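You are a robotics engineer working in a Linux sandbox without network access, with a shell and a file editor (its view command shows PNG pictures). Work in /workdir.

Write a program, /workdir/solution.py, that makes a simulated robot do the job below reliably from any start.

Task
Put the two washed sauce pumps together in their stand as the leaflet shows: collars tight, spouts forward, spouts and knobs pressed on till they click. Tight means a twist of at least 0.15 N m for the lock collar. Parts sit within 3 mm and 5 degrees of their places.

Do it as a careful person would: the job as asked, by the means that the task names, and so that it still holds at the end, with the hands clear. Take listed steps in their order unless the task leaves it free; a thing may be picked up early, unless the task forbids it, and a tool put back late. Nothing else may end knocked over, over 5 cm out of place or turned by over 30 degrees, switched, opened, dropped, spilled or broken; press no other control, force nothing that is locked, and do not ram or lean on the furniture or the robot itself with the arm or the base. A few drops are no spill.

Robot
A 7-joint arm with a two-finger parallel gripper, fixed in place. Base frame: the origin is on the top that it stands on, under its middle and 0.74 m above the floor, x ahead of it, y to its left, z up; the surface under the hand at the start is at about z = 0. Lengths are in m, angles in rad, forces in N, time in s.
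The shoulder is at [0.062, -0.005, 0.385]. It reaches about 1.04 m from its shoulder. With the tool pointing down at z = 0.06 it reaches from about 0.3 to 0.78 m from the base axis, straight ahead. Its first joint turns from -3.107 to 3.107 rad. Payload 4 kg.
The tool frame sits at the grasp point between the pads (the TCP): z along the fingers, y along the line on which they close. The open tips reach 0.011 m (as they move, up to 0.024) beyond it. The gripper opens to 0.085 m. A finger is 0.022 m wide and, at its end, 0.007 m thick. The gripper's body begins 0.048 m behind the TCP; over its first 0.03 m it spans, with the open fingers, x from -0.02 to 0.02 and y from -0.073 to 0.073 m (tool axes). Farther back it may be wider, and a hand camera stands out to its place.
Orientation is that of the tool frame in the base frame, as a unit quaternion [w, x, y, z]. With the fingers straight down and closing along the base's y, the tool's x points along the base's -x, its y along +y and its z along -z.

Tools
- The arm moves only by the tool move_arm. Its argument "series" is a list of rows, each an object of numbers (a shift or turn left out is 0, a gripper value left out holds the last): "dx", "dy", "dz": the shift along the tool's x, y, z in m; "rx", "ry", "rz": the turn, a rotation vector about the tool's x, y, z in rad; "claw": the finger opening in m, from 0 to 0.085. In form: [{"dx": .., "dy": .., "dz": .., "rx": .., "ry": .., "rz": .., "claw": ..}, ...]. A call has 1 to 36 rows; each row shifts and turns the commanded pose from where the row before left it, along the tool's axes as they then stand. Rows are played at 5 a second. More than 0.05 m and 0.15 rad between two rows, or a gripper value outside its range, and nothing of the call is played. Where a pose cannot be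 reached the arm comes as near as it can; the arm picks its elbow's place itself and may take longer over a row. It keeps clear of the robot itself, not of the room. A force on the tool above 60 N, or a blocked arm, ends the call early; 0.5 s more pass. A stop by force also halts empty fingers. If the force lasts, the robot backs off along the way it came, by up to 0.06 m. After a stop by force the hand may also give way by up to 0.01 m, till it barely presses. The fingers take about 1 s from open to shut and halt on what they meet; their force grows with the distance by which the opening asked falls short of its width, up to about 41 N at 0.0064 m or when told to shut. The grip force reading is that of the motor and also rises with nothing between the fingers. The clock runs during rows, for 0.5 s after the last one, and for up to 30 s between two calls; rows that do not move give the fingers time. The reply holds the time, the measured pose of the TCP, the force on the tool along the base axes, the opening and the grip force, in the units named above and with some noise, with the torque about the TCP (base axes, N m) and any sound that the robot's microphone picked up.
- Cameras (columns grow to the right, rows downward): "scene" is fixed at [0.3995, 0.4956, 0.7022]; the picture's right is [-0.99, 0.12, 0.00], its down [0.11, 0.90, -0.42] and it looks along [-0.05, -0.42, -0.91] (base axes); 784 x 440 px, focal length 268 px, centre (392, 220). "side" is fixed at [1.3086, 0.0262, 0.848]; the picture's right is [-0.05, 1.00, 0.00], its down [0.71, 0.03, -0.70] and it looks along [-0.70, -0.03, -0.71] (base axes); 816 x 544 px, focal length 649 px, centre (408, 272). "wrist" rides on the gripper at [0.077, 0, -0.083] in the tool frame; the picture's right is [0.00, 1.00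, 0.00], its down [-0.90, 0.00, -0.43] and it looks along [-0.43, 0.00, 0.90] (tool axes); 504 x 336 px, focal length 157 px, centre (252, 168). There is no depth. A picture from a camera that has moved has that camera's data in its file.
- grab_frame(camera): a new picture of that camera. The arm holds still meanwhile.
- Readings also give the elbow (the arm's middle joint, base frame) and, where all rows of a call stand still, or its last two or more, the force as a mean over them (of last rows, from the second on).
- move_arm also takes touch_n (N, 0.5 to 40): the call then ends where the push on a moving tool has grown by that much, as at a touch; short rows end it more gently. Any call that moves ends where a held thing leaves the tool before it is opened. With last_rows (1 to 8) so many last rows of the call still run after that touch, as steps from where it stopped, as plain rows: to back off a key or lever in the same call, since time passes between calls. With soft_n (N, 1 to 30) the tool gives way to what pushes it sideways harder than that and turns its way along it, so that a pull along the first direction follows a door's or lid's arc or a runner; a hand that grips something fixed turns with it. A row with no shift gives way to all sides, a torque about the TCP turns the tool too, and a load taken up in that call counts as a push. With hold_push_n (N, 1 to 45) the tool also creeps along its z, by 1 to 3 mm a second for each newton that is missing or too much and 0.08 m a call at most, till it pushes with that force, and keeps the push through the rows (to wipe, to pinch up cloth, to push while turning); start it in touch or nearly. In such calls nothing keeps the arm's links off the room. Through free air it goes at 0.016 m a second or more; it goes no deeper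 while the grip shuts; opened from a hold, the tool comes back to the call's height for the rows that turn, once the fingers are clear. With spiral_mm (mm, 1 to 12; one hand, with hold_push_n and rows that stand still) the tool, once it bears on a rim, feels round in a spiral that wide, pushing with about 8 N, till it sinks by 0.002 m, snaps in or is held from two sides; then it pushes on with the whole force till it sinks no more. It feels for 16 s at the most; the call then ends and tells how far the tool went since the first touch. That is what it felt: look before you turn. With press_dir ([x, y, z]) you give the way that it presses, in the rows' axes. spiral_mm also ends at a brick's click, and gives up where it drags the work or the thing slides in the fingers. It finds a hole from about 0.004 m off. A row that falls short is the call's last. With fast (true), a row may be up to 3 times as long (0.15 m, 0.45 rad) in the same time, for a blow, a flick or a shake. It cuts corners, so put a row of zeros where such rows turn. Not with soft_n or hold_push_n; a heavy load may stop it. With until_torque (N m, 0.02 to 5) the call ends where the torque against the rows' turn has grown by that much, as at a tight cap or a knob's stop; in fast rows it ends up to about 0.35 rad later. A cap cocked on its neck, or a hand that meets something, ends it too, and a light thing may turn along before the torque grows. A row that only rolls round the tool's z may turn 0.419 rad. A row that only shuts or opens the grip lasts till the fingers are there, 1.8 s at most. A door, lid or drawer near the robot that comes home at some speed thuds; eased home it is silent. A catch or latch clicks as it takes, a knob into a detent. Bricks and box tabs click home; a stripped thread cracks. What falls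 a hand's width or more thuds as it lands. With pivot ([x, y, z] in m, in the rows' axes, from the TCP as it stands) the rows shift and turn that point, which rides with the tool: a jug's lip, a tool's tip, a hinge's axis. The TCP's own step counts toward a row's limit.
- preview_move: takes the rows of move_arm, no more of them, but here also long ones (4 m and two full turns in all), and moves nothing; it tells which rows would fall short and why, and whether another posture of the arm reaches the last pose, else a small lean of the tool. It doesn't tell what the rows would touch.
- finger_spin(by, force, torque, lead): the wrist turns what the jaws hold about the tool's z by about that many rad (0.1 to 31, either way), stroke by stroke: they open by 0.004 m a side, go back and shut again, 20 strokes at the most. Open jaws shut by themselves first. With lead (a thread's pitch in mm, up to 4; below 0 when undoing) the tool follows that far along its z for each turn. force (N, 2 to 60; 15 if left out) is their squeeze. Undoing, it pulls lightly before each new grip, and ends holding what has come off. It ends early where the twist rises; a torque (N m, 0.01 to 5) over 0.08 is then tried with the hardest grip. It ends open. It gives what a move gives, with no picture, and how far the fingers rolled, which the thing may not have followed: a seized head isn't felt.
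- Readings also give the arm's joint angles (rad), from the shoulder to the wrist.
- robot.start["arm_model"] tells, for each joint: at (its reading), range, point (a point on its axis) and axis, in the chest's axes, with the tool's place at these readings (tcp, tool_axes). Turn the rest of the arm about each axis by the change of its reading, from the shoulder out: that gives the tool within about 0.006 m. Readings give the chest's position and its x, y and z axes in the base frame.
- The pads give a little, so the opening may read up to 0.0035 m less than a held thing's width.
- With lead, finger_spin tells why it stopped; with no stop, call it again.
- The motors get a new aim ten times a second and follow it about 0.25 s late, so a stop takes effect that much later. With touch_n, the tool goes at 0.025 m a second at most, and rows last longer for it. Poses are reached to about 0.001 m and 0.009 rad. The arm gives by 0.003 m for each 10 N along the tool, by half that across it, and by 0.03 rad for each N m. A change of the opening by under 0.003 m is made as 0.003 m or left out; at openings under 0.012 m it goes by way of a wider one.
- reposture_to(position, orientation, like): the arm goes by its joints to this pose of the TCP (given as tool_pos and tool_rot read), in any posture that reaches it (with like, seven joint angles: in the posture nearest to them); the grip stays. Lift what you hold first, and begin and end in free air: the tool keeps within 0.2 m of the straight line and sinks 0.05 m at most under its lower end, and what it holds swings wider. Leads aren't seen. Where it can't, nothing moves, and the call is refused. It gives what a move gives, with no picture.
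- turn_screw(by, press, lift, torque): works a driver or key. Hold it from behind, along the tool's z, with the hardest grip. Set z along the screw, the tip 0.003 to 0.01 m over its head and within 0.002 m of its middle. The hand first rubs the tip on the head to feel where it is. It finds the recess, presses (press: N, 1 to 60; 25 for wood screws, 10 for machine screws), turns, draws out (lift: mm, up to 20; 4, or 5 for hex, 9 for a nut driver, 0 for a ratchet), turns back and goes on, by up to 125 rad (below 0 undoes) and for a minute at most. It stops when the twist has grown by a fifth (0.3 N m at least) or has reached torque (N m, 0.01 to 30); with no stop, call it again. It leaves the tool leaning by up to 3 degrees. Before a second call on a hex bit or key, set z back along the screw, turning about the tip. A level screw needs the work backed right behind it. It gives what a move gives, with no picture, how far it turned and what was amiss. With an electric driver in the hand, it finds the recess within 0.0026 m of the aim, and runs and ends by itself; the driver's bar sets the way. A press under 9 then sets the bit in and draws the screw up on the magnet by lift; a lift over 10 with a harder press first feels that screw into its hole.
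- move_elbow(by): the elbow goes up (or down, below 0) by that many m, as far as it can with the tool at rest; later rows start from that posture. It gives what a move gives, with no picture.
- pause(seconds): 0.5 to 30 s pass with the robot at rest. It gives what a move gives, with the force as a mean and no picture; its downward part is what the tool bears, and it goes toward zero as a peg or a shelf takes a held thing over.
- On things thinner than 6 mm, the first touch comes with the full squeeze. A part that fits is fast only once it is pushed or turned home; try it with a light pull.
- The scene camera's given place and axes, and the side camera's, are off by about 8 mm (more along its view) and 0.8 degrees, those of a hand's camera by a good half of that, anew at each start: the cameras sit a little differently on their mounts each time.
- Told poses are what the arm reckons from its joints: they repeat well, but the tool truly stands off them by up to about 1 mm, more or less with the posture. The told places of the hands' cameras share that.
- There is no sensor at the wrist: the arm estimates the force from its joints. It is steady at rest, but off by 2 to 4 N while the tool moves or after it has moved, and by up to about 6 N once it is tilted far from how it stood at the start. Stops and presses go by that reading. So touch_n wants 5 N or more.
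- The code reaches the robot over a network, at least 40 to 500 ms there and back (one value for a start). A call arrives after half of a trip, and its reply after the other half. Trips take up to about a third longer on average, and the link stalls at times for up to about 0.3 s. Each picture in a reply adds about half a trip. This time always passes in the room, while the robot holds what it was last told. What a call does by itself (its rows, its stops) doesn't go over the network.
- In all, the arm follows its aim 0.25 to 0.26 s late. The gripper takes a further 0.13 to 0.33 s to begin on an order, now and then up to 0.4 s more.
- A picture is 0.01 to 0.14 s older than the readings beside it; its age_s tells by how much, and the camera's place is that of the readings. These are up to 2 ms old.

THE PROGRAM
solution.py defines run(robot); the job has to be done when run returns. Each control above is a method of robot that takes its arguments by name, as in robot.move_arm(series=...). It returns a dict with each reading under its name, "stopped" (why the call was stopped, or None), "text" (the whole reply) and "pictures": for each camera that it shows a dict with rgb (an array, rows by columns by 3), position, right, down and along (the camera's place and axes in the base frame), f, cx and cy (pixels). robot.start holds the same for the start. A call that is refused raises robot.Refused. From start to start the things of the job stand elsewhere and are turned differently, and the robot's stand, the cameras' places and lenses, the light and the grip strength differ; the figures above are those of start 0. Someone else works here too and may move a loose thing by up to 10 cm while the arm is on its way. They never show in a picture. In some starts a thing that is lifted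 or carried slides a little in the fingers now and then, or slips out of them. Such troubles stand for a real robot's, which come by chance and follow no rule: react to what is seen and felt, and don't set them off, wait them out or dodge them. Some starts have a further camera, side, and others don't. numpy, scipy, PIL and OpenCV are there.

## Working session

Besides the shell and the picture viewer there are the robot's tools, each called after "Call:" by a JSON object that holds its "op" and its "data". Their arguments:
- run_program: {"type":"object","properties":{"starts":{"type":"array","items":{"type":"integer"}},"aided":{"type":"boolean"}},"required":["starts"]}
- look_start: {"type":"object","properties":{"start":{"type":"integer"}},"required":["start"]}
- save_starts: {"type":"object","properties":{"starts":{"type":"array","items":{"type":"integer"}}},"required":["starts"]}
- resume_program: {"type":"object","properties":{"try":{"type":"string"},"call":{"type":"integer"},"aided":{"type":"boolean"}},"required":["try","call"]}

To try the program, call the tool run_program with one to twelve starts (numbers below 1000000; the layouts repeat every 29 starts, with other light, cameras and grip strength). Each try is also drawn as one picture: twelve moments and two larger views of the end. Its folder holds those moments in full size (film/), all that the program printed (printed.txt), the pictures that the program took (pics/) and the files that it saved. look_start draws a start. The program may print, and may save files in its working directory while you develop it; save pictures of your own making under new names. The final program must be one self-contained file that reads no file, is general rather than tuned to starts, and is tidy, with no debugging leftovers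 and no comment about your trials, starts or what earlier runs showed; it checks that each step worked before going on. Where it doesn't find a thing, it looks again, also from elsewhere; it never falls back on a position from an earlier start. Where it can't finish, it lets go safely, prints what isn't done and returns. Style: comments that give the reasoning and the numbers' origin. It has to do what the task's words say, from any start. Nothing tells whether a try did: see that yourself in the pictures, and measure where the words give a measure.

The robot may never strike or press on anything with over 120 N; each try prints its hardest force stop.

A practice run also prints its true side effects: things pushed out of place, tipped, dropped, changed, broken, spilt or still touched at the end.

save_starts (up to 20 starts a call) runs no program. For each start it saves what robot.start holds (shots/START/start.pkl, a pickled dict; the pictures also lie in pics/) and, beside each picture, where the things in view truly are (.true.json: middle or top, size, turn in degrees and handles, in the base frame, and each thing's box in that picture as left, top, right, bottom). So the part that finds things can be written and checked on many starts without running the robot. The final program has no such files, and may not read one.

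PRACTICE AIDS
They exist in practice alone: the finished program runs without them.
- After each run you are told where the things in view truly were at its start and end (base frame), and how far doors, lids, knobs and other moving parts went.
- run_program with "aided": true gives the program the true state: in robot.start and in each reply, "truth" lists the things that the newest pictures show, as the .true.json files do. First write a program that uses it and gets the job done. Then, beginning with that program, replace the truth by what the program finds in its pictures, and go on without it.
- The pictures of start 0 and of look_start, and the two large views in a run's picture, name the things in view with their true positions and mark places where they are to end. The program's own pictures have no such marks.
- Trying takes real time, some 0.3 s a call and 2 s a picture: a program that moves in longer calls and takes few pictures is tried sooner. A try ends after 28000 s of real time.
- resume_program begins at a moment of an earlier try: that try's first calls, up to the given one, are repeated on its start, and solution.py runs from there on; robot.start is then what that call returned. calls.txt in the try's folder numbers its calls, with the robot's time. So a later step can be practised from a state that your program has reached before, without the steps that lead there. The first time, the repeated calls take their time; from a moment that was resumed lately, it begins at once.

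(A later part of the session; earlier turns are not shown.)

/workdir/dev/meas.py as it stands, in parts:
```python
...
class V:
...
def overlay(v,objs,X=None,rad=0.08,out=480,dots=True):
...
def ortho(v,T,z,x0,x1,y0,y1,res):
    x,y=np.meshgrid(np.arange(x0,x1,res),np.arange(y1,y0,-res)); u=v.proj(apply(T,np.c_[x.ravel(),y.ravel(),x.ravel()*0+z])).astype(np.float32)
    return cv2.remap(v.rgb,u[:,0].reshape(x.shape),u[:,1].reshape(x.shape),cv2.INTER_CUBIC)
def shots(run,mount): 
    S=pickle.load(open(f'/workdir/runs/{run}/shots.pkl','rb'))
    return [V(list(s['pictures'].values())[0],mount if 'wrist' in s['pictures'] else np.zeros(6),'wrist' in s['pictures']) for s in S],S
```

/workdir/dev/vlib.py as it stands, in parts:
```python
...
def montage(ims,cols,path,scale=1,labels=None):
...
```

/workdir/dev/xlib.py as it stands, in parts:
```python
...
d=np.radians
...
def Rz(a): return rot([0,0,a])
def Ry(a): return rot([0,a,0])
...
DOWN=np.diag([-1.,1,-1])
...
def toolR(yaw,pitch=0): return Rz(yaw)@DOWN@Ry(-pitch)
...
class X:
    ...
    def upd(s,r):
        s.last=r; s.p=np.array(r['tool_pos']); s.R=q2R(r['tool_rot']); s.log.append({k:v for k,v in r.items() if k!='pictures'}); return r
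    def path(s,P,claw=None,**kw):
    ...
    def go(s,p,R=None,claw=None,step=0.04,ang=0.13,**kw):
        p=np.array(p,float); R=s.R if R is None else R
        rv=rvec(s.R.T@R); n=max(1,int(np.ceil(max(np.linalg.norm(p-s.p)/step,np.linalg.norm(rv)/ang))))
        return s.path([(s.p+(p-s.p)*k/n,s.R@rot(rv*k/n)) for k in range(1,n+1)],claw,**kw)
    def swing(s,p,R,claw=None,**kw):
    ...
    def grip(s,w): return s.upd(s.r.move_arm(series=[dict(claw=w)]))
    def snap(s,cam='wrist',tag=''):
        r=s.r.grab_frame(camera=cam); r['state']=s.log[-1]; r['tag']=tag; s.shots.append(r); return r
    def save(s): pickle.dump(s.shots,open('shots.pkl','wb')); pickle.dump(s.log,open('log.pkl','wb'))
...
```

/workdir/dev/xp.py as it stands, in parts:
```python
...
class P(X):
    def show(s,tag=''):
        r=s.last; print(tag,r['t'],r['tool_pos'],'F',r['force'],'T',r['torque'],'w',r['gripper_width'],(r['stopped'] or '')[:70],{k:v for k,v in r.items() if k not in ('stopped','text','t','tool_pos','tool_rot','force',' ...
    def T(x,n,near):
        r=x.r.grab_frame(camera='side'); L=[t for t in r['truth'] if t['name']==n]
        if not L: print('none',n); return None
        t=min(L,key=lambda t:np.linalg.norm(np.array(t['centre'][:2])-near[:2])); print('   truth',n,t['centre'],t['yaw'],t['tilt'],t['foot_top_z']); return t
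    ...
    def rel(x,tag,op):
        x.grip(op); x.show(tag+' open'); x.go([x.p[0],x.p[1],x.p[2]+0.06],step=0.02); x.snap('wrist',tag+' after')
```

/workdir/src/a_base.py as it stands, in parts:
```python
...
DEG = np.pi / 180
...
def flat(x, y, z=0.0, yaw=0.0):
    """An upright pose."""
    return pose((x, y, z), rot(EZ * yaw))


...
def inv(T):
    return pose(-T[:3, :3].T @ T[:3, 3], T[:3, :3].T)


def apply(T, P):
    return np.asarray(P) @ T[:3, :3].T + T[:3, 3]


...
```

View /tmp/m.jpg

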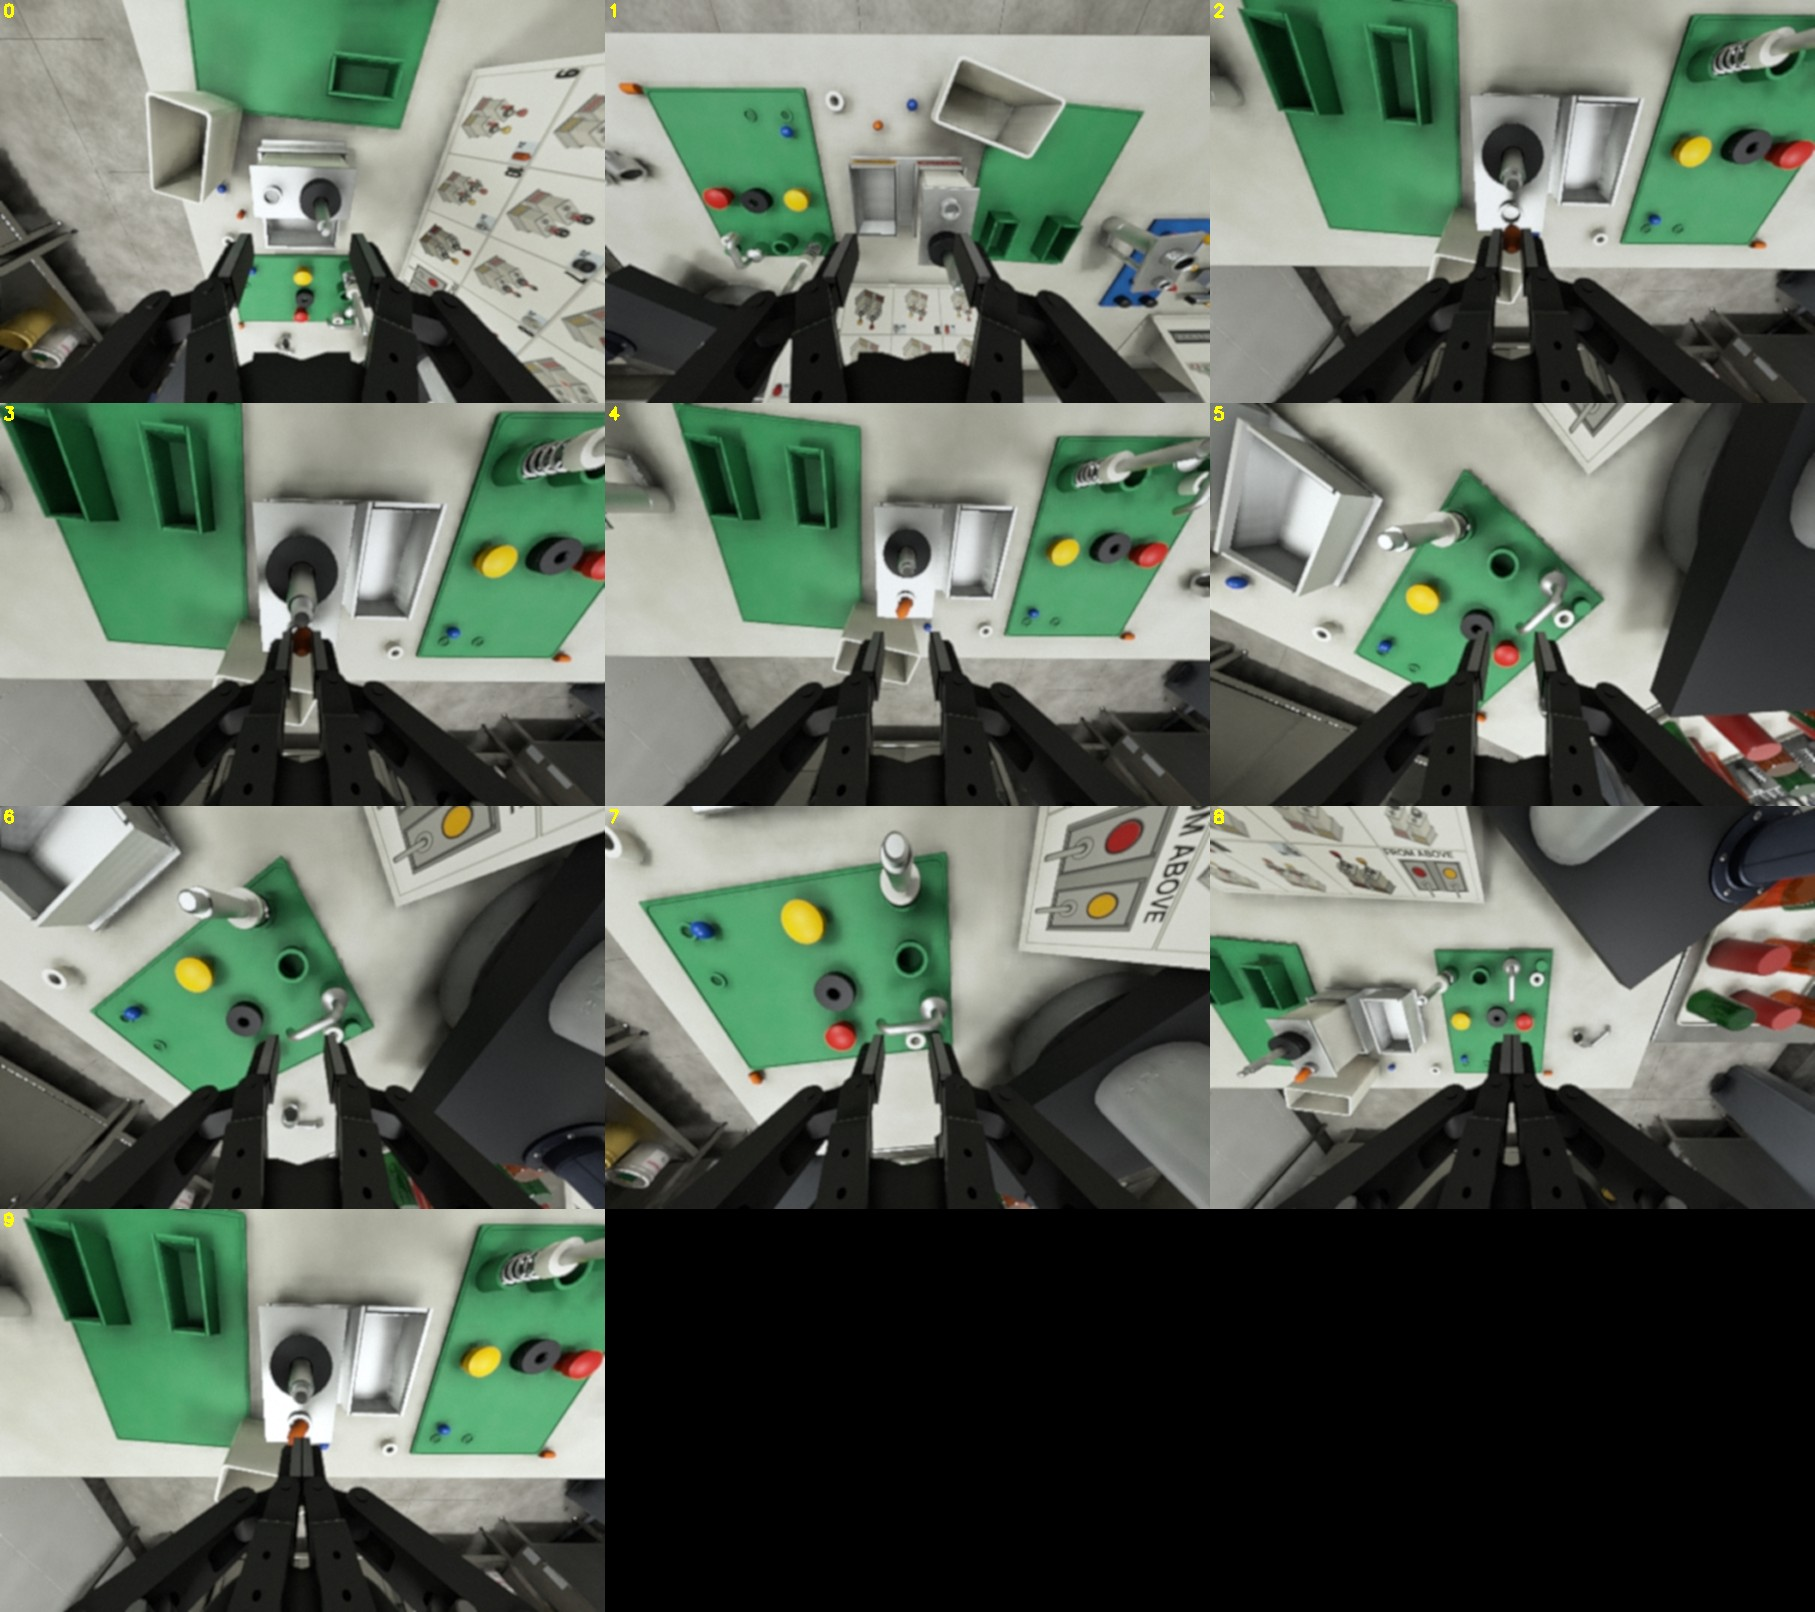

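```bash
cd /workdir
cat > solution.py <<'E'
import sys,os,time
sys.path.insert(0,'/workdir/dev')
from xp import *
def run(robot):
    x=P(robot); C=np.array([0.533,-0.0852,0]); N=np.array([0.5688,-0.0518,0]); x.upd(robot.pause(seconds=0.5))
    for rows in ([dict(dz=-0.1)],[dict(dz=-0.1),dict(dx=-0.5),dict(dz=0.1)],[dict(rz=3.0),dict(rz=3.0)],[dict(dx=0.35),dict(dz=0.1)]):
        t0=time.time(); r=robot.preview_move(series=rows); print(time.time()-t0,r)
    R=x.R; t=x.T('outlet valve',N); p=x.p+np.r_[N[:2]-t['centre'][:2],0]+[0.002,0.001,0]; x.go([p[0],p[1],0.166],R); x.show('valve above')
    x.upd(robot.move_arm(series=[dict(dz=0)]*3,hold_push_n=8,spiral_mm=5)); x.show('spiral'); print(x.last['text']); x.T('outlet valve',N); x.snap('wrist','valve down')
    x.rel('valve',0.03); x.T('outlet valve',N)
    x.go([x.p[0],x.p[1],0.30])
    R=Rz(d(45))@Ry(d(20))@Rz(np.pi)@DOWN; g=np.array([0.232,0.081,0.066])+RS@[0.012,0,0]
    x.swing(g+[0,0,0.2],R,claw=0.04); x.show('over'); print(x.last['joint angles']); x.go(g+[0,0,0.06],R); x.snap('wrist','spout'); x.go(g,R,step=0.01); x.show('at'); print(x.last['joint angles']);x.snap('wrist','spout')
    x.grip(0); x.show('grip'); x.snap('wrist','spout'); x.go(g+[0,0,0.04],R,step=0.01); x.show('lift'); x.go(g+[0,0,0.22],R); x.snap('wrist','spout'); x.T('sauce spout',x.p)
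    g=N+RS@[0.012,0,0]; x.swing(g+[0,0,0.28],R); x.go(g+[0,0,0.21],R); x.go(g+[0,0,0.21],R)
    t=x.T('sauce spout',N); p=x.p+np.r_[N[:2]+0.024*RS[:2,0]-t['centre'][:2],0]; x.go(p,R); x.snap('wrist','spout')
    x.go([p[0],p[1],0.16],R,step=0.005,touch_n=7); x.show('spout down'); x.T('sauce spout',N); x.snap('wrist','spout down')
    for k in range(10):
        x.go([p[0],p[1],x.p[2]-0.004],R,step=0.002); x.show('spout press'); 
        if k%3==2: x.T('sauce spout',N)
        if x.last['force'][2]>45 or x.last['stopped'] or x.last.get('heard'): break
    x.T('sauce spout',N)
    x.rel('spout',0.04);x.T('sauce spout',N); x.T('outlet valve',N)
    x.save()
E
```

```text
(no output)
```

Call:
{"op": "resume_program", "data": {"try": "015_start4", "call": 117, "aided": true}}

```text
start 4: the program ran to its end; ended at 359 s after 46 calls; force stops 0; side effects: none; picture: runs/016_start4/film.png
truly, at the start (base frame, m): sauce jar middle [0.726, -0.152, 0.062], turned 34.0 degrees; pump cover middle [0.737, -0.382, 0.055], turned -35.0 degrees; pump plunger middle [0.327, 0.012, 0.077], turned -45.0 degrees; portion ring middle [0.544, 0.132, 0.008], turned 109.0 degrees; outlet valve middle [0.358, 0.338, 0.007], turned 45.0 degrees; sauce jar middle [0.67, -0.012, 0.059], turned 26.0 degrees; pump cover middle [0.576, -0.212, 0.063], turned 130.0 degrees; valve ball middle [0.463, 0.156, 0.017], turned -51.0 degrees; pump plunger middle [0.286, 0.054, 0.077], turned -45.0 degrees; portion ring middle [0.216, 0.132, 0.016], turned 111.0 degrees; outlet valve middle [0.563, 0.069, 0.011], turned 93.0 degrees; lock collar middle [0.384, 0.182, 0.017], turned -45.0 degrees; ketchup knob middle [0.295, 0.18, 0.021], turned -41.0 degrees; sauce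 spout middle [0.249, 0.098, 0.04], turned 135.0 degrees; lock collar middle [0.329, 0.135, 0.017], turned -45.0 degrees; mustard knob middle [0.384, 0.087, 0.021], turned -45.0 degrees
truly, at the end (base frame, m): sauce jar middle [0.545, -0.074, 0.062], turned 134.0 degrees; pump cover middle [0.737, -0.382, 0.055], turned -35.0 degrees; valve ball middle [0.617, 0.053, 0.009], turned -52.0 degrees; pump plunger middle [0.327, 0.012, 0.077], turned -45.0 degrees; portion ring middle [0.544, 0.132, 0.008], turned 109.0 degrees; outlet valve middle [0.358, 0.338, 0.007], turned 45.0 degrees; sauce jar middle [0.669, -0.012, 0.059], turned 26.0 degrees; pump cover middle [0.545, -0.074, 0.081], turned 134.0 degrees; valve ball middle [0.463, 0.156, 0.017], turned -51.0 degrees; pump plunger middle [0.532, -0.087, 0.123], turned -46.0 degrees; portion ring middle [0.216, 0.132, 0.016], turned 111.0 degrees; lock collar middle [0.532, -0.087, 0.132], turned 6.0 degrees; ketchup knob middle [0.295, 0.18, 0.021], turned -41.0 degrees; sauce spout middle [0.586, -0.034, 0.152], turned 135.0 degrees; lock collar middle [0.329, 0.135, 0.017], turned -45.0 degrees; mustard knob middle [0.384, 0.087, 0.021], turned -45.0 degrees
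1549] F [3.0, -4.0, 11.3] T [0.26, -0.42, 0.2] w 0.0133  {'the tool went since the first touch': [-0.005, 0.0005, -0.0014]}
t: 304.0
tool_pos: [0.5645, -0.0516, 0.1549]
tool_rot: [0.009, -0.383, 0.924, -0.005]
force: [3.0, -4.0, 11.3]
mean force: [-1.64, 0.55, 9.34]
torque: [0.26, -0.42, 0.2]
gripper_width: 0.0133
gripper_force: 44.9
joint angles: [0.194, 0.784, 0.483, 1.655, -0.475, 0.801, -1.855]
elbow: [0.355, 0.0521, 0.681]
joints allow a turn about the tool's z of: [1.571, -6.109]
the tool went since the first touch: [-0.005, 0.0005, -0.0014]
chest position: [-0.0001, -0.0002, 0.3849]
chest axes: [[1.0, 0.0, 0.0002], [0.0, 1.0, 0.0], [-0.0002, 0.0, 1.0]]
   truth outlet valve [0.567, -0.05, 0.131] 49.0 1 [0.12, 0.142]
valve open 307.6 [0.5645, -0.0519, 0.1547] F [-1.4, -1.5, 1.9] T [0.22, -0.27, 0.17] w 0.0296  {}
   truth outlet valve [0.567, -0.051, 0.131] 49.0 0 [0.12, 0.142]
over 318.2 [0.24, 0.0881, 0.2668] F [-0.8, 0.1, 0.7] T [-0.05, -0.06, 0.0] w 0.0397  {}
[0.417, 0.243, -0.18, 2.187, 0.126, 1.07, 0.11]
at 323.0 [0.2405, 0.09, 0.0658] F [-3.3, -0.4, 0.7] T [0.05, -0.22, 0.18] w 0.0397  {}
[0.546, 0.822, -0.031, 2.335, 0.295, 0.337, -0.084]
grip 325.9 [0.2409, 0.0903, 0.0658] F [-3.6, -0.2, 0.2] T [0.02, -0.27, 0.12] w 0.0107  {}
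lift 328.6 [0.2409, 0.0895, 0.1064] F [-2.5, -0.6, -2.3] T [-0.2, -0.12, -0.13] w 0.0107  {}
   truth sauce spout [0.248, 0.097, 0.26] 134.0 1 [0.228, 0.293]
   truth sauce spout [0.585, -0.036, 0.185] 135.0 1 [0.152, 0.217]
spout down 343.2 [0.5785, -0.0424, 0.1785] F [-3.5, 1.2, 1.4] T [-0.31, -0.31, 0.07] w 0.0107 stopped in row 9: the force on the tool changed by as much as was aske {}
   truth sauce spout [0.586, -0.035, 0.153] 135.0 0 [0.121, 0.185]
spout press 346.3 [0.5785, -0.0425, 0.1784] F [-3.4, 1.6, 7.5] T [-0.22, -0.22, 0.02] w 0.0107  {}
spout press 347.9 [0.5789, -0.0421, 0.1781] F [-3.4, -0.2, 13.8] T [-0.28, -0.21, -0.01] w 0.0107  {}
spout press 349.4 [0.5789, -0.0423, 0.1781] F [-2.4, 0.9, 20.9] T [-0.34, 0.09, -0.03] w 0.0107  {}
   truth sauce spout [0.587, -0.035, 0.152] 135.0 1 [0.12, 0.185]
spout press 351.8 [0.5785, -0.0421, 0.177] F [-1.1, 0.3, 22.7] T [-0.19, 0.28, 0.03] w 0.0107  {'heard': 'snap'}
   truth sauce spout [0.586, -0.034, 0.152] 135.0 0 [0.12, 0.184]
spout open 354.7 [0.5783, -0.0421, 0.1771] F [-1.4, 0.2, -0.5] T [-0.05, -0.02, 0.16] w 0.04  {}
   truth sauce spout [0.586, -0.034, 0.152] 135.0 0 [0.12, 0.184]
   truth outlet valve [0.358, 0.338, 0.007] 45.0 90 [-0.003, 0.017]
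```

```bash
cd /workdir; cat runs/016_start4/printed.txt | cut -c1-700 | head -40
```

```text
0.4347050189971924 {'stopped': None, 'text': 'every row is in reach', 'every row is in reach': '', 'truth': [{'name': 'sauce jar', 'centre': [0.547, -0.073, 0.062], 'size': [0.058, 0.108, 0.108], 'yaw': 133.0, 'tilt': 0, 'foot_top_z': [0.008, 0.116]}, {'name': 'pump cover', 'centre': [0.737, -0.382, 0.055], 'size': [0.062, 0.112, 0.11], 'yaw': -35.0, 'tilt': 0, 'foot_top_z': [0.0, 0.11]}, {'name': 'pump plunger', 'centre': [0.327, 0.012, 0.077], 'size': [0.025, 0.025, 0.137], 'yaw': -45.0, 'tilt': 0, 'foot_top_z': [0.008, 0.145]}, {'name': 'portion ring', 'centre': [0.544, 0.132, 0.008], 'size': [0.024, 0.024, 0.016], 'yaw': 109.0, 'tilt': 0, 'foot_top_z': [0.0, 0.016]}, {'name': 'outlet val
0.6954474449157715 {'stopped': None, 'text': 'would fall short: row 2, 3 (row 2: joint 4 at its end (1 is at the shoulder); short by 0.237 m and 0.0 rad; no clear posture reaches the last pose from here)', 'would fall short': 'row 2, 3 (row 2: joint 4 at its end (1 is at the shoulder); short by 0.237 m and 0.0 rad; no clear posture reaches the last pose from here)', 'truth': [{'name': 'sauce jar', 'centre': [0.547, -0.073, 0.062], 'size': [0.058, 0.108, 0.108], 'yaw': 133.0, 'tilt': 0, 'foot_top_z': [0.008, 0.116]}, {'name': 'pump cover', 'centre': [0.737, -0.382, 0.055], 'size': [0.062, 0.112, 0.11], 'yaw': -35.0, 'tilt': 0, 'foot_top_z': [0.0, 0.11]}, {'name': 'pump plunger', 'centre': [0.
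0.7850935459136963 {'stopped': None, 'text': 'would fall short: row 1, 2 (row 1: joint 7 at its end (1 is at the shoulder); short by 0.0 m and 1.222 rad; another posture of the arm reaches the last pose)', 'would fall short': 'row 1, 2 (row 1: joint 7 at its end (1 is at the shoulder); short by 0.0 m and 1.222 rad; another posture of the arm reaches the last pose)', 'truth': [{'name': 'sauce jar', 'centre': [0.547, -0.073, 0.062], 'size': [0.058, 0.108, 0.108], 'yaw': 133.0, 'tilt': 0, 'foot_top_z': [0.008, 0.116]}, {'name': 'pump cover', 'centre': [0.737, -0.382, 0.055], 'size': [0.062, 0.112, 0.11], 'yaw': -35.0, 'tilt': 0, 'foot_top_z': [0.0, 0.11]}, {'name': 'pump plunger', 'centre': [0.
0.5906319618225098 {'stopped': None, 'text': 'every row is in reach', 'every row is in reach': '', 'truth': [{'name': 'sauce jar', 'centre': [0.547, -0.073, 0.062], 'size': [0.058, 0.108, 0.108], 'yaw': 133.0, 'tilt': 0, 'foot_top_z': [0.008, 0.116]}, {'name': 'pump cover', 'centre': [0.737, -0.382, 0.055], 'size': [0.062, 0.112, 0.11], 'yaw': -35.0, 'tilt': 0, 'foot_top_z': [0.0, 0.11]}, {'name': 'pump plunger', 'centre': [0.327, 0.012, 0.077], 'size': [0.025, 0.025, 0.137], 'yaw': -45.0, 'tilt': 0, 'foot_top_z': [0.008, 0.145]}, {'name': 'portion ring', 'centre': [0.544, 0.132, 0.008], 'size': [0.024, 0.024, 0.016], 'yaw': 109.0, 'tilt': 0, 'foot_top_z': [0.0, 0.016]}, {'name': 'outlet val
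   truth outlet valve [0.57, -0.049, 0.162] 49.0 1 [0.151, 0.174]
valve above 285.6 [0.569, -0.0516, 0.1661] F [-2.2, 1.6, 3.0] T [-0.46, -0.31, 0.15] w 0.0133  {}
spiral 304.0 [0.5645, -0.0516, 0.1549] F [3.0, -4.0, 11.3] T [0.26, -0.42, 0.2] w 0.0133  {'the tool went since the first touch': [-0.005, 0.0005, -0.0014]}
t: 304.0
tool_pos: [0.5645, -0.0516, 0.1549]
tool_rot: [0.009, -0.383, 0.924, -0.005]
force: [3.0, -4.0, 11.3]
mean force: [-1.64, 0.55, 9.34]
torque: [0.26, -0.42, 0.2]
gripper_width: 0.0133
gripper_force: 44.9
joint angles: [0.194, 0.784, 0.483, 1.655, -0.475, 0.801, -1.855]
elbow: [0.355, 0.0521, 0.681]
joints allow a turn about the tool's z of: [1.571, -6.109]
the tool went since the first touch: [-0.005, 0.0005, -0.0014]
chest position: [-0.0001, -0.0002, 0.3849]
chest axes: [[1.0, 0.0, 0.0002], [0.0, 1.0, 0.0], [-0.0002, 0.0, 1.0]]
   truth outlet valve [0.567, -0.05, 0.131] 49.0 1 [0.12, 0.142]
valve open 307.6 [0.5645, -0.0519, 0.1547] F [-1.4, -1.5, 1.9] T [0.22, -0.27, 0.17] w 0.0296  {}
   truth outlet valve [0.567, -0.051, 0.131] 49.0 0 [0.12, 0.142]
over 318.2 [0.24, 0.0881, 0.2668] F [-0.8, 0.1, 0.7] T [-0.05, -0.06, 0.0] w 0.0397  {}
[0.417, 0.243, -0.18, 2.187, 0.126, 1.07, 0.11]
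at 323.0 [0.2405, 0.09, 0.0658] F [-3.3, -0.4, 0.7] T [0.05, -0.22, 0.18] w 0.0397  {}
[0.546, 0.822, -0.031, 2.335, 0.295, 0.337, -0.084]
grip 325.9 [0.2409, 0.0903, 0.0658] F [-3.6, -0.2, 0.2] T [0.02, -0.27, 0.12] w 0.0107  {}
lift 328.6 [0.2409, 0.0895, 0.1064] F [-2.5, -0.6, -2.3] T [-0.2, -0.12, -0.13] w 0.0107  {}
   truth sauce spout [0.248, 0.097, 0.26] 134.0 1 [0.228, 0.293]
   truth sauce spout [0.585, -0.036, 0.185] 135.0 1 [0.152, 0.217]
spout down 343.2 [0.5785, -0.0424, 0.1785] F [-3.5, 1.2, 1.4] T [-0.31, -0.31, 0.07] w 0.0107 stopped in row 9: the force on the tool changed by as much as was aske {}
   truth sauce spout [0.586, -0.035, 0.153] 135.0 0 [0.121, 0.185]
spout press 346.3 [0.5785, -0.0425, 0.1784] F [-3.4, 1.6, 7.5] T [-0.22, -0.22, 0.02] w 0.0107  {}
spout press 347.9 [0.5789, -0.0421, 0.1781] F [-3.4, -0.2, 13.8] T [-0.28, -0.21, -0.01] w 0.0107  {}
spout press 349.4 [0.5789, -0.0423, 0.1781] F [-2.4, 0.9, 20.9] T [-0.34, 0.09, -0.03] w 0.0107  {}
   truth sauce spout [0.587, -0.035, 0.152] 135.0 1 [0.12, 0.185]
spout press 351.8 [0.5785, -0.0421, 0.177] F [-1.1, 0.3, 22.7] T [-0.19, 0.28, 0.03] w 0.0107  {'heard': 'snap'}
   truth sauce spout [0.586, -0.034, 0.152] 135.0 0 [0.12, 0.184]
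```

```bash
cd /workdir
cat > /tmp/a.py <<'E'
exec(open('/workdir/dev/meas.py').read())
mount=np.load('/tmp/mount4b.npy')
A,_=shots('005_start4',mount); B,_=shots('015_start4',mount)
S=flat(0.5123,-0.0394,0,45*DEG)
ims=[ortho(v,S,0.047,-0.09,0.09,-0.12,0.12,0.0005) for v in A[:4]+B[:2]]
for im in ims:
    for y in (-0.0485,0.0485):
        for (a,b) in ((0.0583,0.03315),):
            cv2.rectangle(im,(int((0.09-a)/0.0005),int((0.12-y-b)/0.0005)),(int((0.09+a)/0.0005),int((0.12-y+b)/0.0005)),(255,0,255),1)
montage(ims,3,'/tmp/m.jpg',1.3)
E
python3 /tmp/a.py
```

```text
Traceback (most recent call last):
  File "/tmp/a.py", line 3, in <module>
    A,_=shots('005_start4',mount); B,_=shots('015_start4',mount)
                                       ~~~~~^^^^^^^^^^^^^^^^^^^^
  File "<string>", line 90, in shots
FileNotFoundError: [Errno 2] No such file or directory: '/workdir/runs/015_start4/shots.pkl'
```

View /tmp/m.jpg

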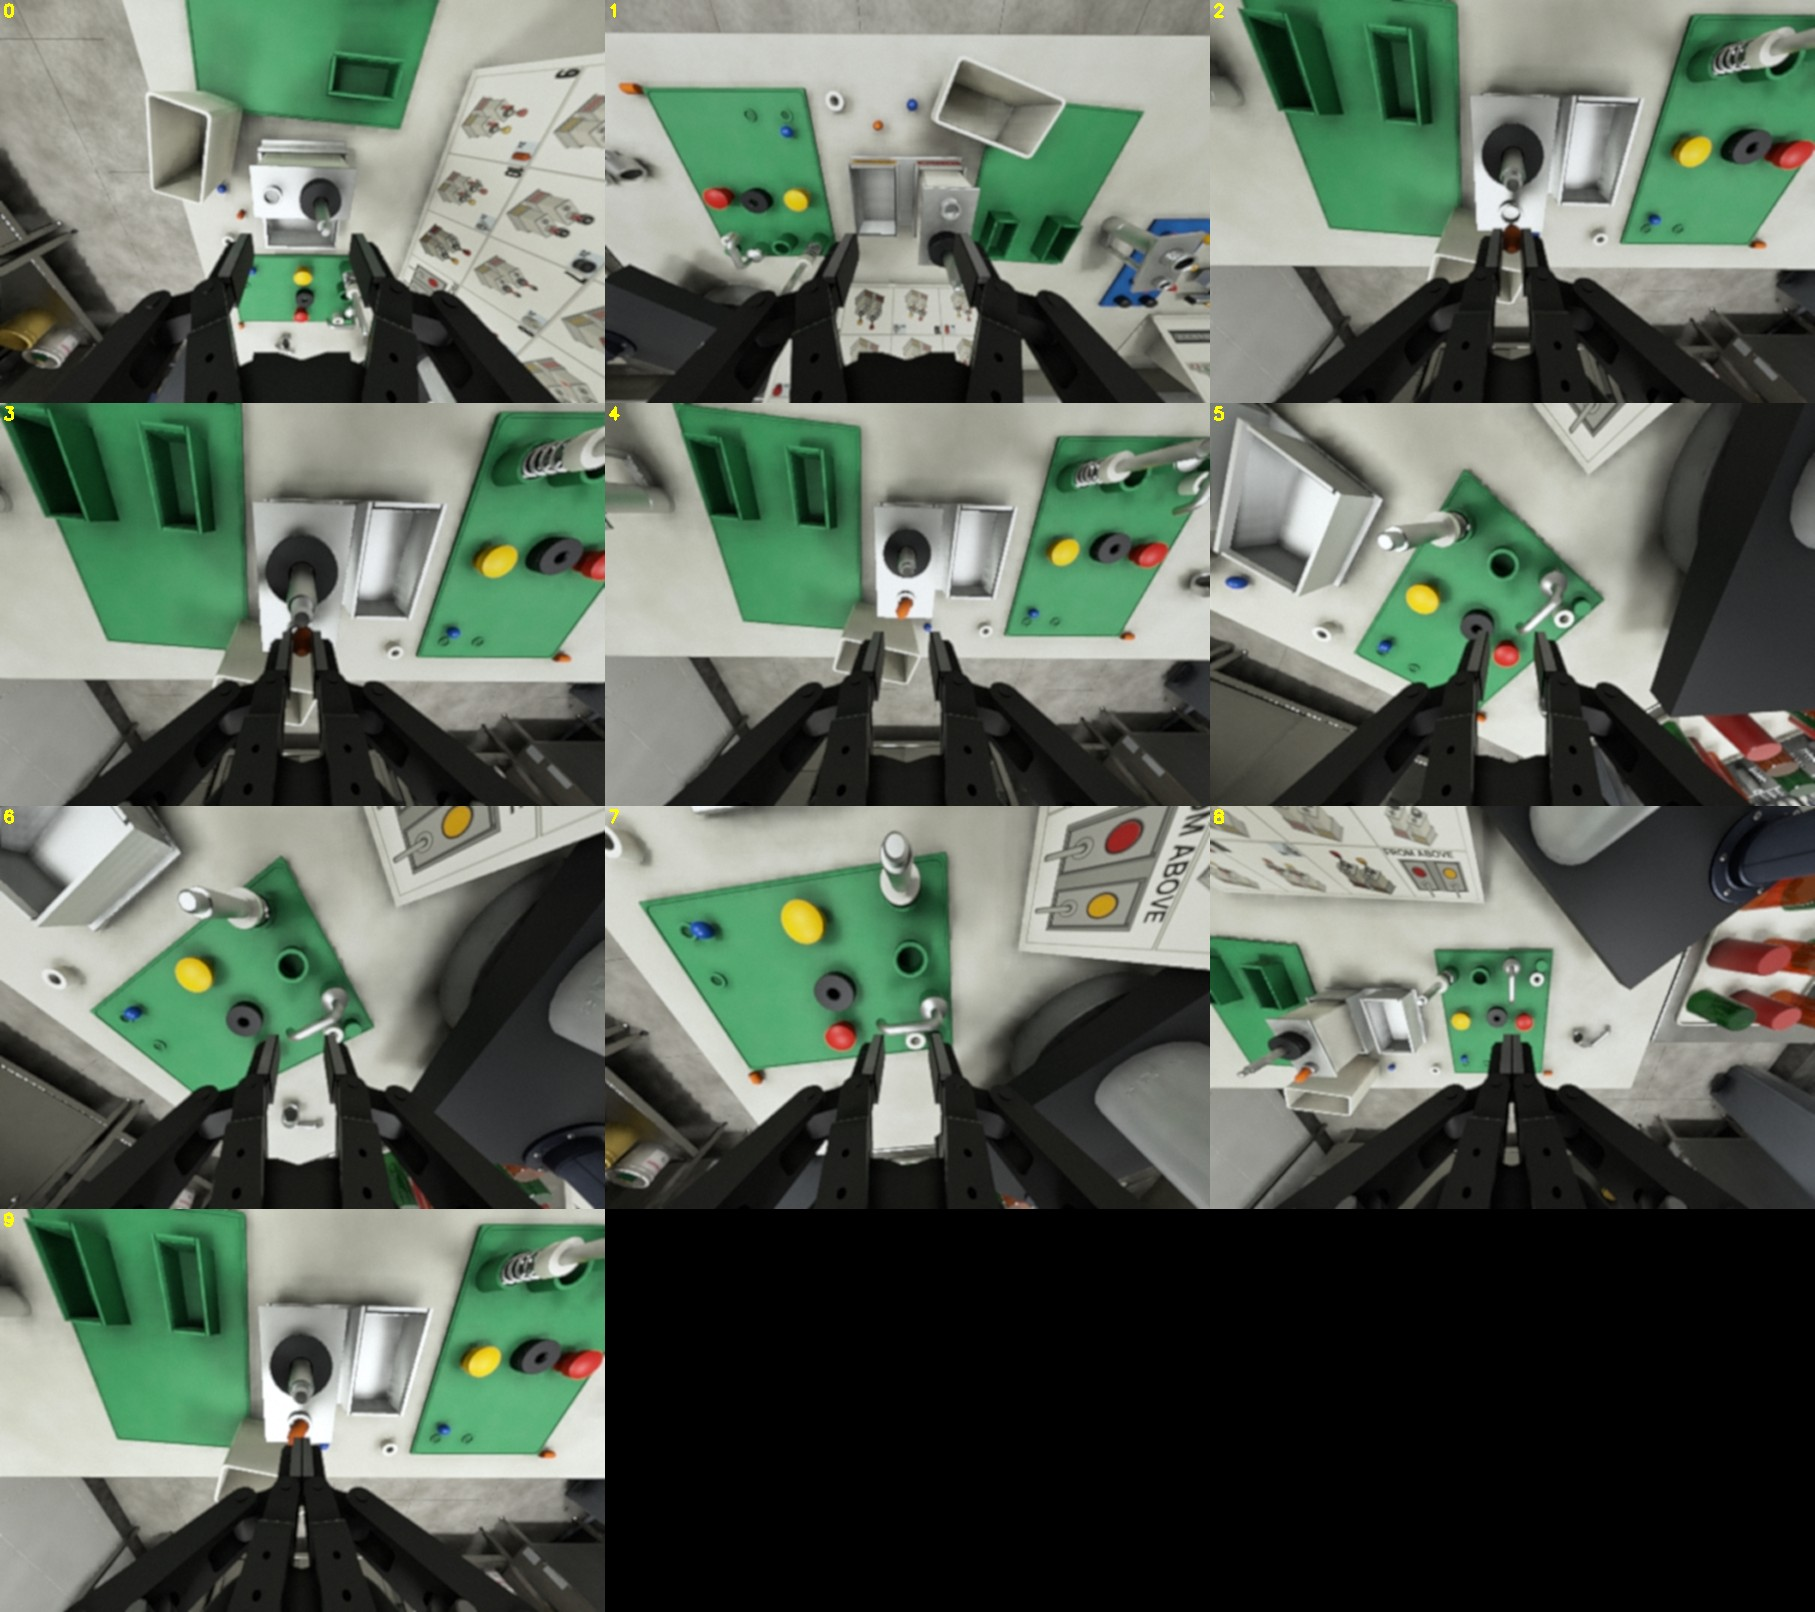

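```bash
cd /workdir; cat >> dev/meas.py <<'E'
def pics(run,mount,cam='wrist'):
    import glob,json
    from PIL import Image
    out=[]
    for f in sorted(glob.glob(f'/workdir/runs/{run}/pics/*_{cam}.png'),key=lambda f:int(f.split('/')[-1].split('_')[0])):
        p=json.load(open(f[:-3]+'json')); p['rgb']=np.array(Image.open(f).convert('RGB')); out.append(V(p,mount,cam=='wrist'))
    return out
E
cat > /tmp/a.py <<'E'
exec(open('/workdir/dev/meas.py').read())
mount=np.load('/tmp/mount4b.npy')
A,_=shots('005_start4',mount); B=pics('015_start4',mount); C=pics('016_start4',mount)
S=flat(0.5123,-0.0394,0,45*DEG)
ims=[ortho(v,S,0.047,-0.09,0.09,-0.12,0.12,0.0005) for v in A[:4]+[B[1],B[3],C[0]]]
for im in ims:
    for y in (-0.0485,0.0485):
        for (a,b) in ((0.0583,0.03315),):
            cv2.rectangle(im,(int((0.09-a)/0.0005),int((0.12-y-b)/0.0005)),(int((0.09+a)/0.0005),int((0.12-y+b)/0.0005)),(255,0,255),1)
montage(ims,4,'/tmp/m2.jpg',1)
E
python3 /tmp/a.py
```

```text
(no output)
```

View /tmp/m2.jpg

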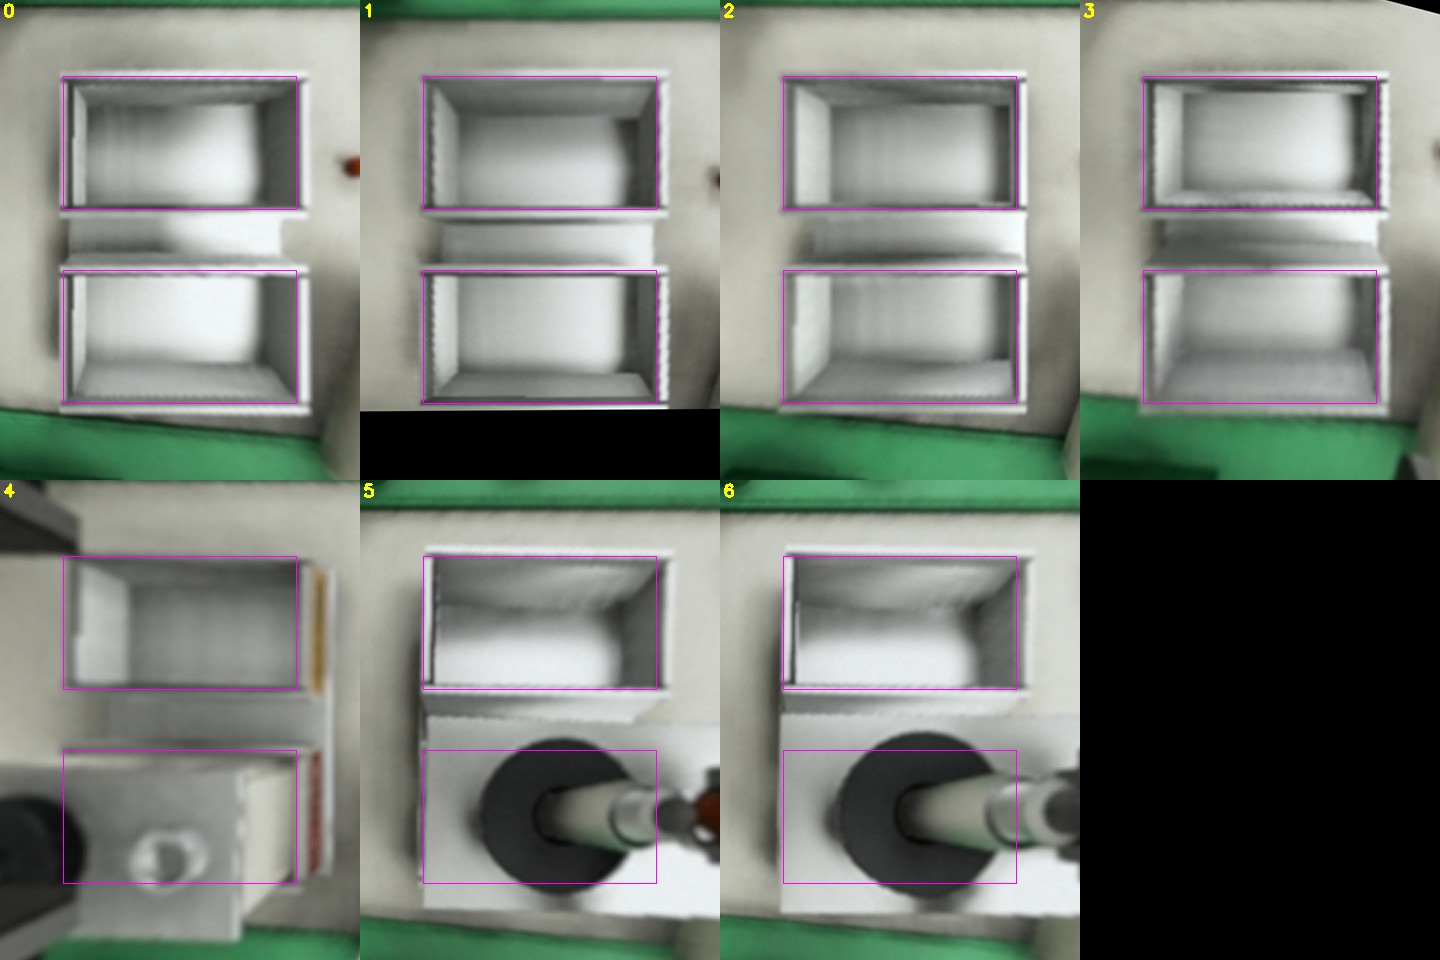

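```bash
cd /workdir
cat > /tmp/a.py <<'E'
exec(open('/workdir/dev/meas.py').read())
mount=np.load('/tmp/mount4b.npy')
A,_=shots('005_start4',mount)
S=flat(0.5123,-0.0394,0,45*DEG)
for v in A[:8]: print(np.round(apply(inv(S),v.T()[:3,3])*1000))
ims=[overlay(A[i],[],[0.5123,-0.0394,0.03],0.12,520) for i in (0,2,4)]
ims+=[overlay(A[i],[],[0.336,0.4,0.015],0.06,520) for i in ()]
montage(ims,3,'/tmp/m2.jpg',1)
for i in range(21,25): 
    T=A[i].T(); print(i,T[:3,3],T[:3,3]-T[:3,2]*T[2,3]/T[2,2])
E
python3 /tmp/a.py
```

```text
[-20.  21. 235.]
[ 13. -11. 235.]
[ 46.  22. 235.]
[ 22.  55. 235.]
[-183.   29.  384.]
[-178.  113.  361.]
[-177.  -55.  360.]
[-143.   93.  306.]
21 [0.21877801 0.30301786 0.15093725] [0.21795917 0.37635931 0.        ]
22 [0.27193123 0.26905097 0.1285389 ] [0.16110656 0.37901318 0.        ]
23 [0.29062828 0.35066133 0.12964245] [0.14331953 0.2974606  0.        ]
24 [0.21713133 0.40192148 0.12904094] [0.21838466 0.24574913 0.        ]
```

View /tmp/m2.jpg

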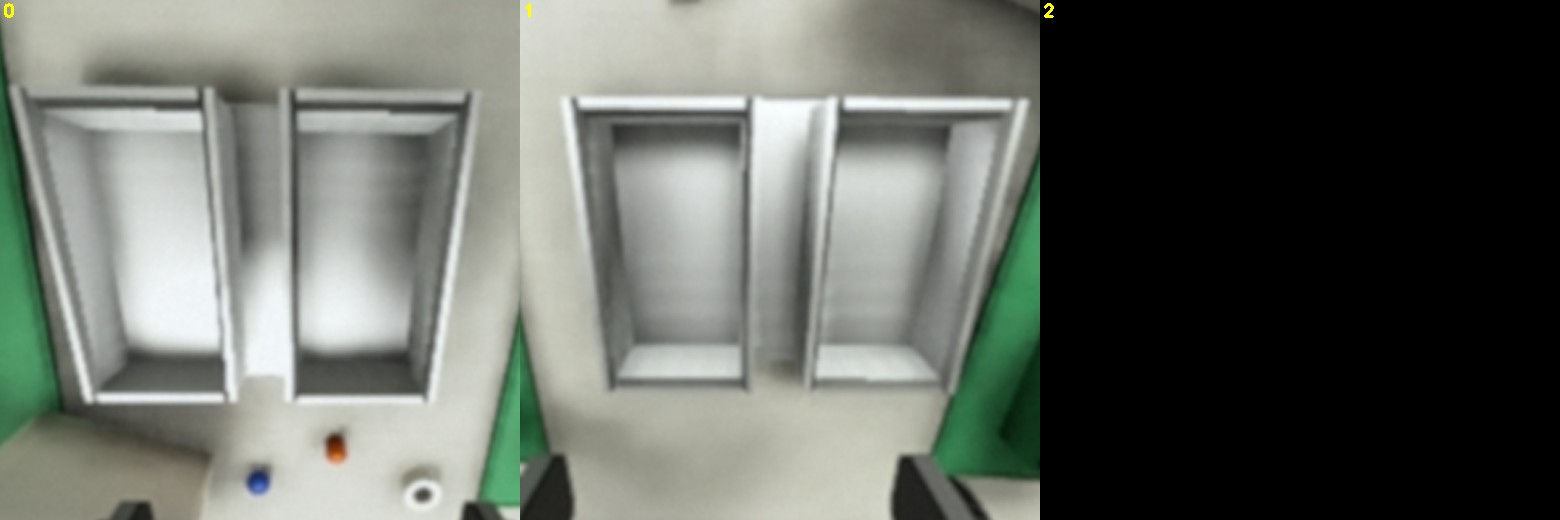

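```bash
cd /workdir; cat > /tmp/a.py <<'E'
exec(open('/workdir/dev/meas.py').read())
mount=np.load('/tmp/mount4b.npy')
A,_=shots('005_start4',mount); C,S=shots('016_start4',mount)
X=[0.218,0.325,0.012]
ims=[overlay(A[i],[],X,0.065,380) for i in (21,22,23,24)]
for i,s in enumerate(S): print(i,s['tag'],s['state']['tool_pos'])
ims+=[overlay(C[i],[],np.array(S[i]['state']['tool_pos'])-[0,0,dz],0.06,380) for i,dz in ((2,0.08),(5,0.02),(7,0.02),(8,0.08))]
montage(ims,4,'/tmp/m2.jpg',1)
E
python3 /tmp/a.py
```

```text
0 valve down [0.5645, -0.0516, 0.1549]
1 valve after [0.5611, -0.0495, 0.2097]
2 spout [0.2399, 0.0896, 0.1259]
3 spout [0.2405, 0.09, 0.0658]
4 spout [0.2409, 0.0903, 0.0658]
5 spout [0.2404, 0.0896, 0.2865]
6 spout [0.5778, -0.0416, 0.2099]
7 spout down [0.5785, -0.0424, 0.1785]
8 spout after [0.5746, -0.042, 0.2224]
```

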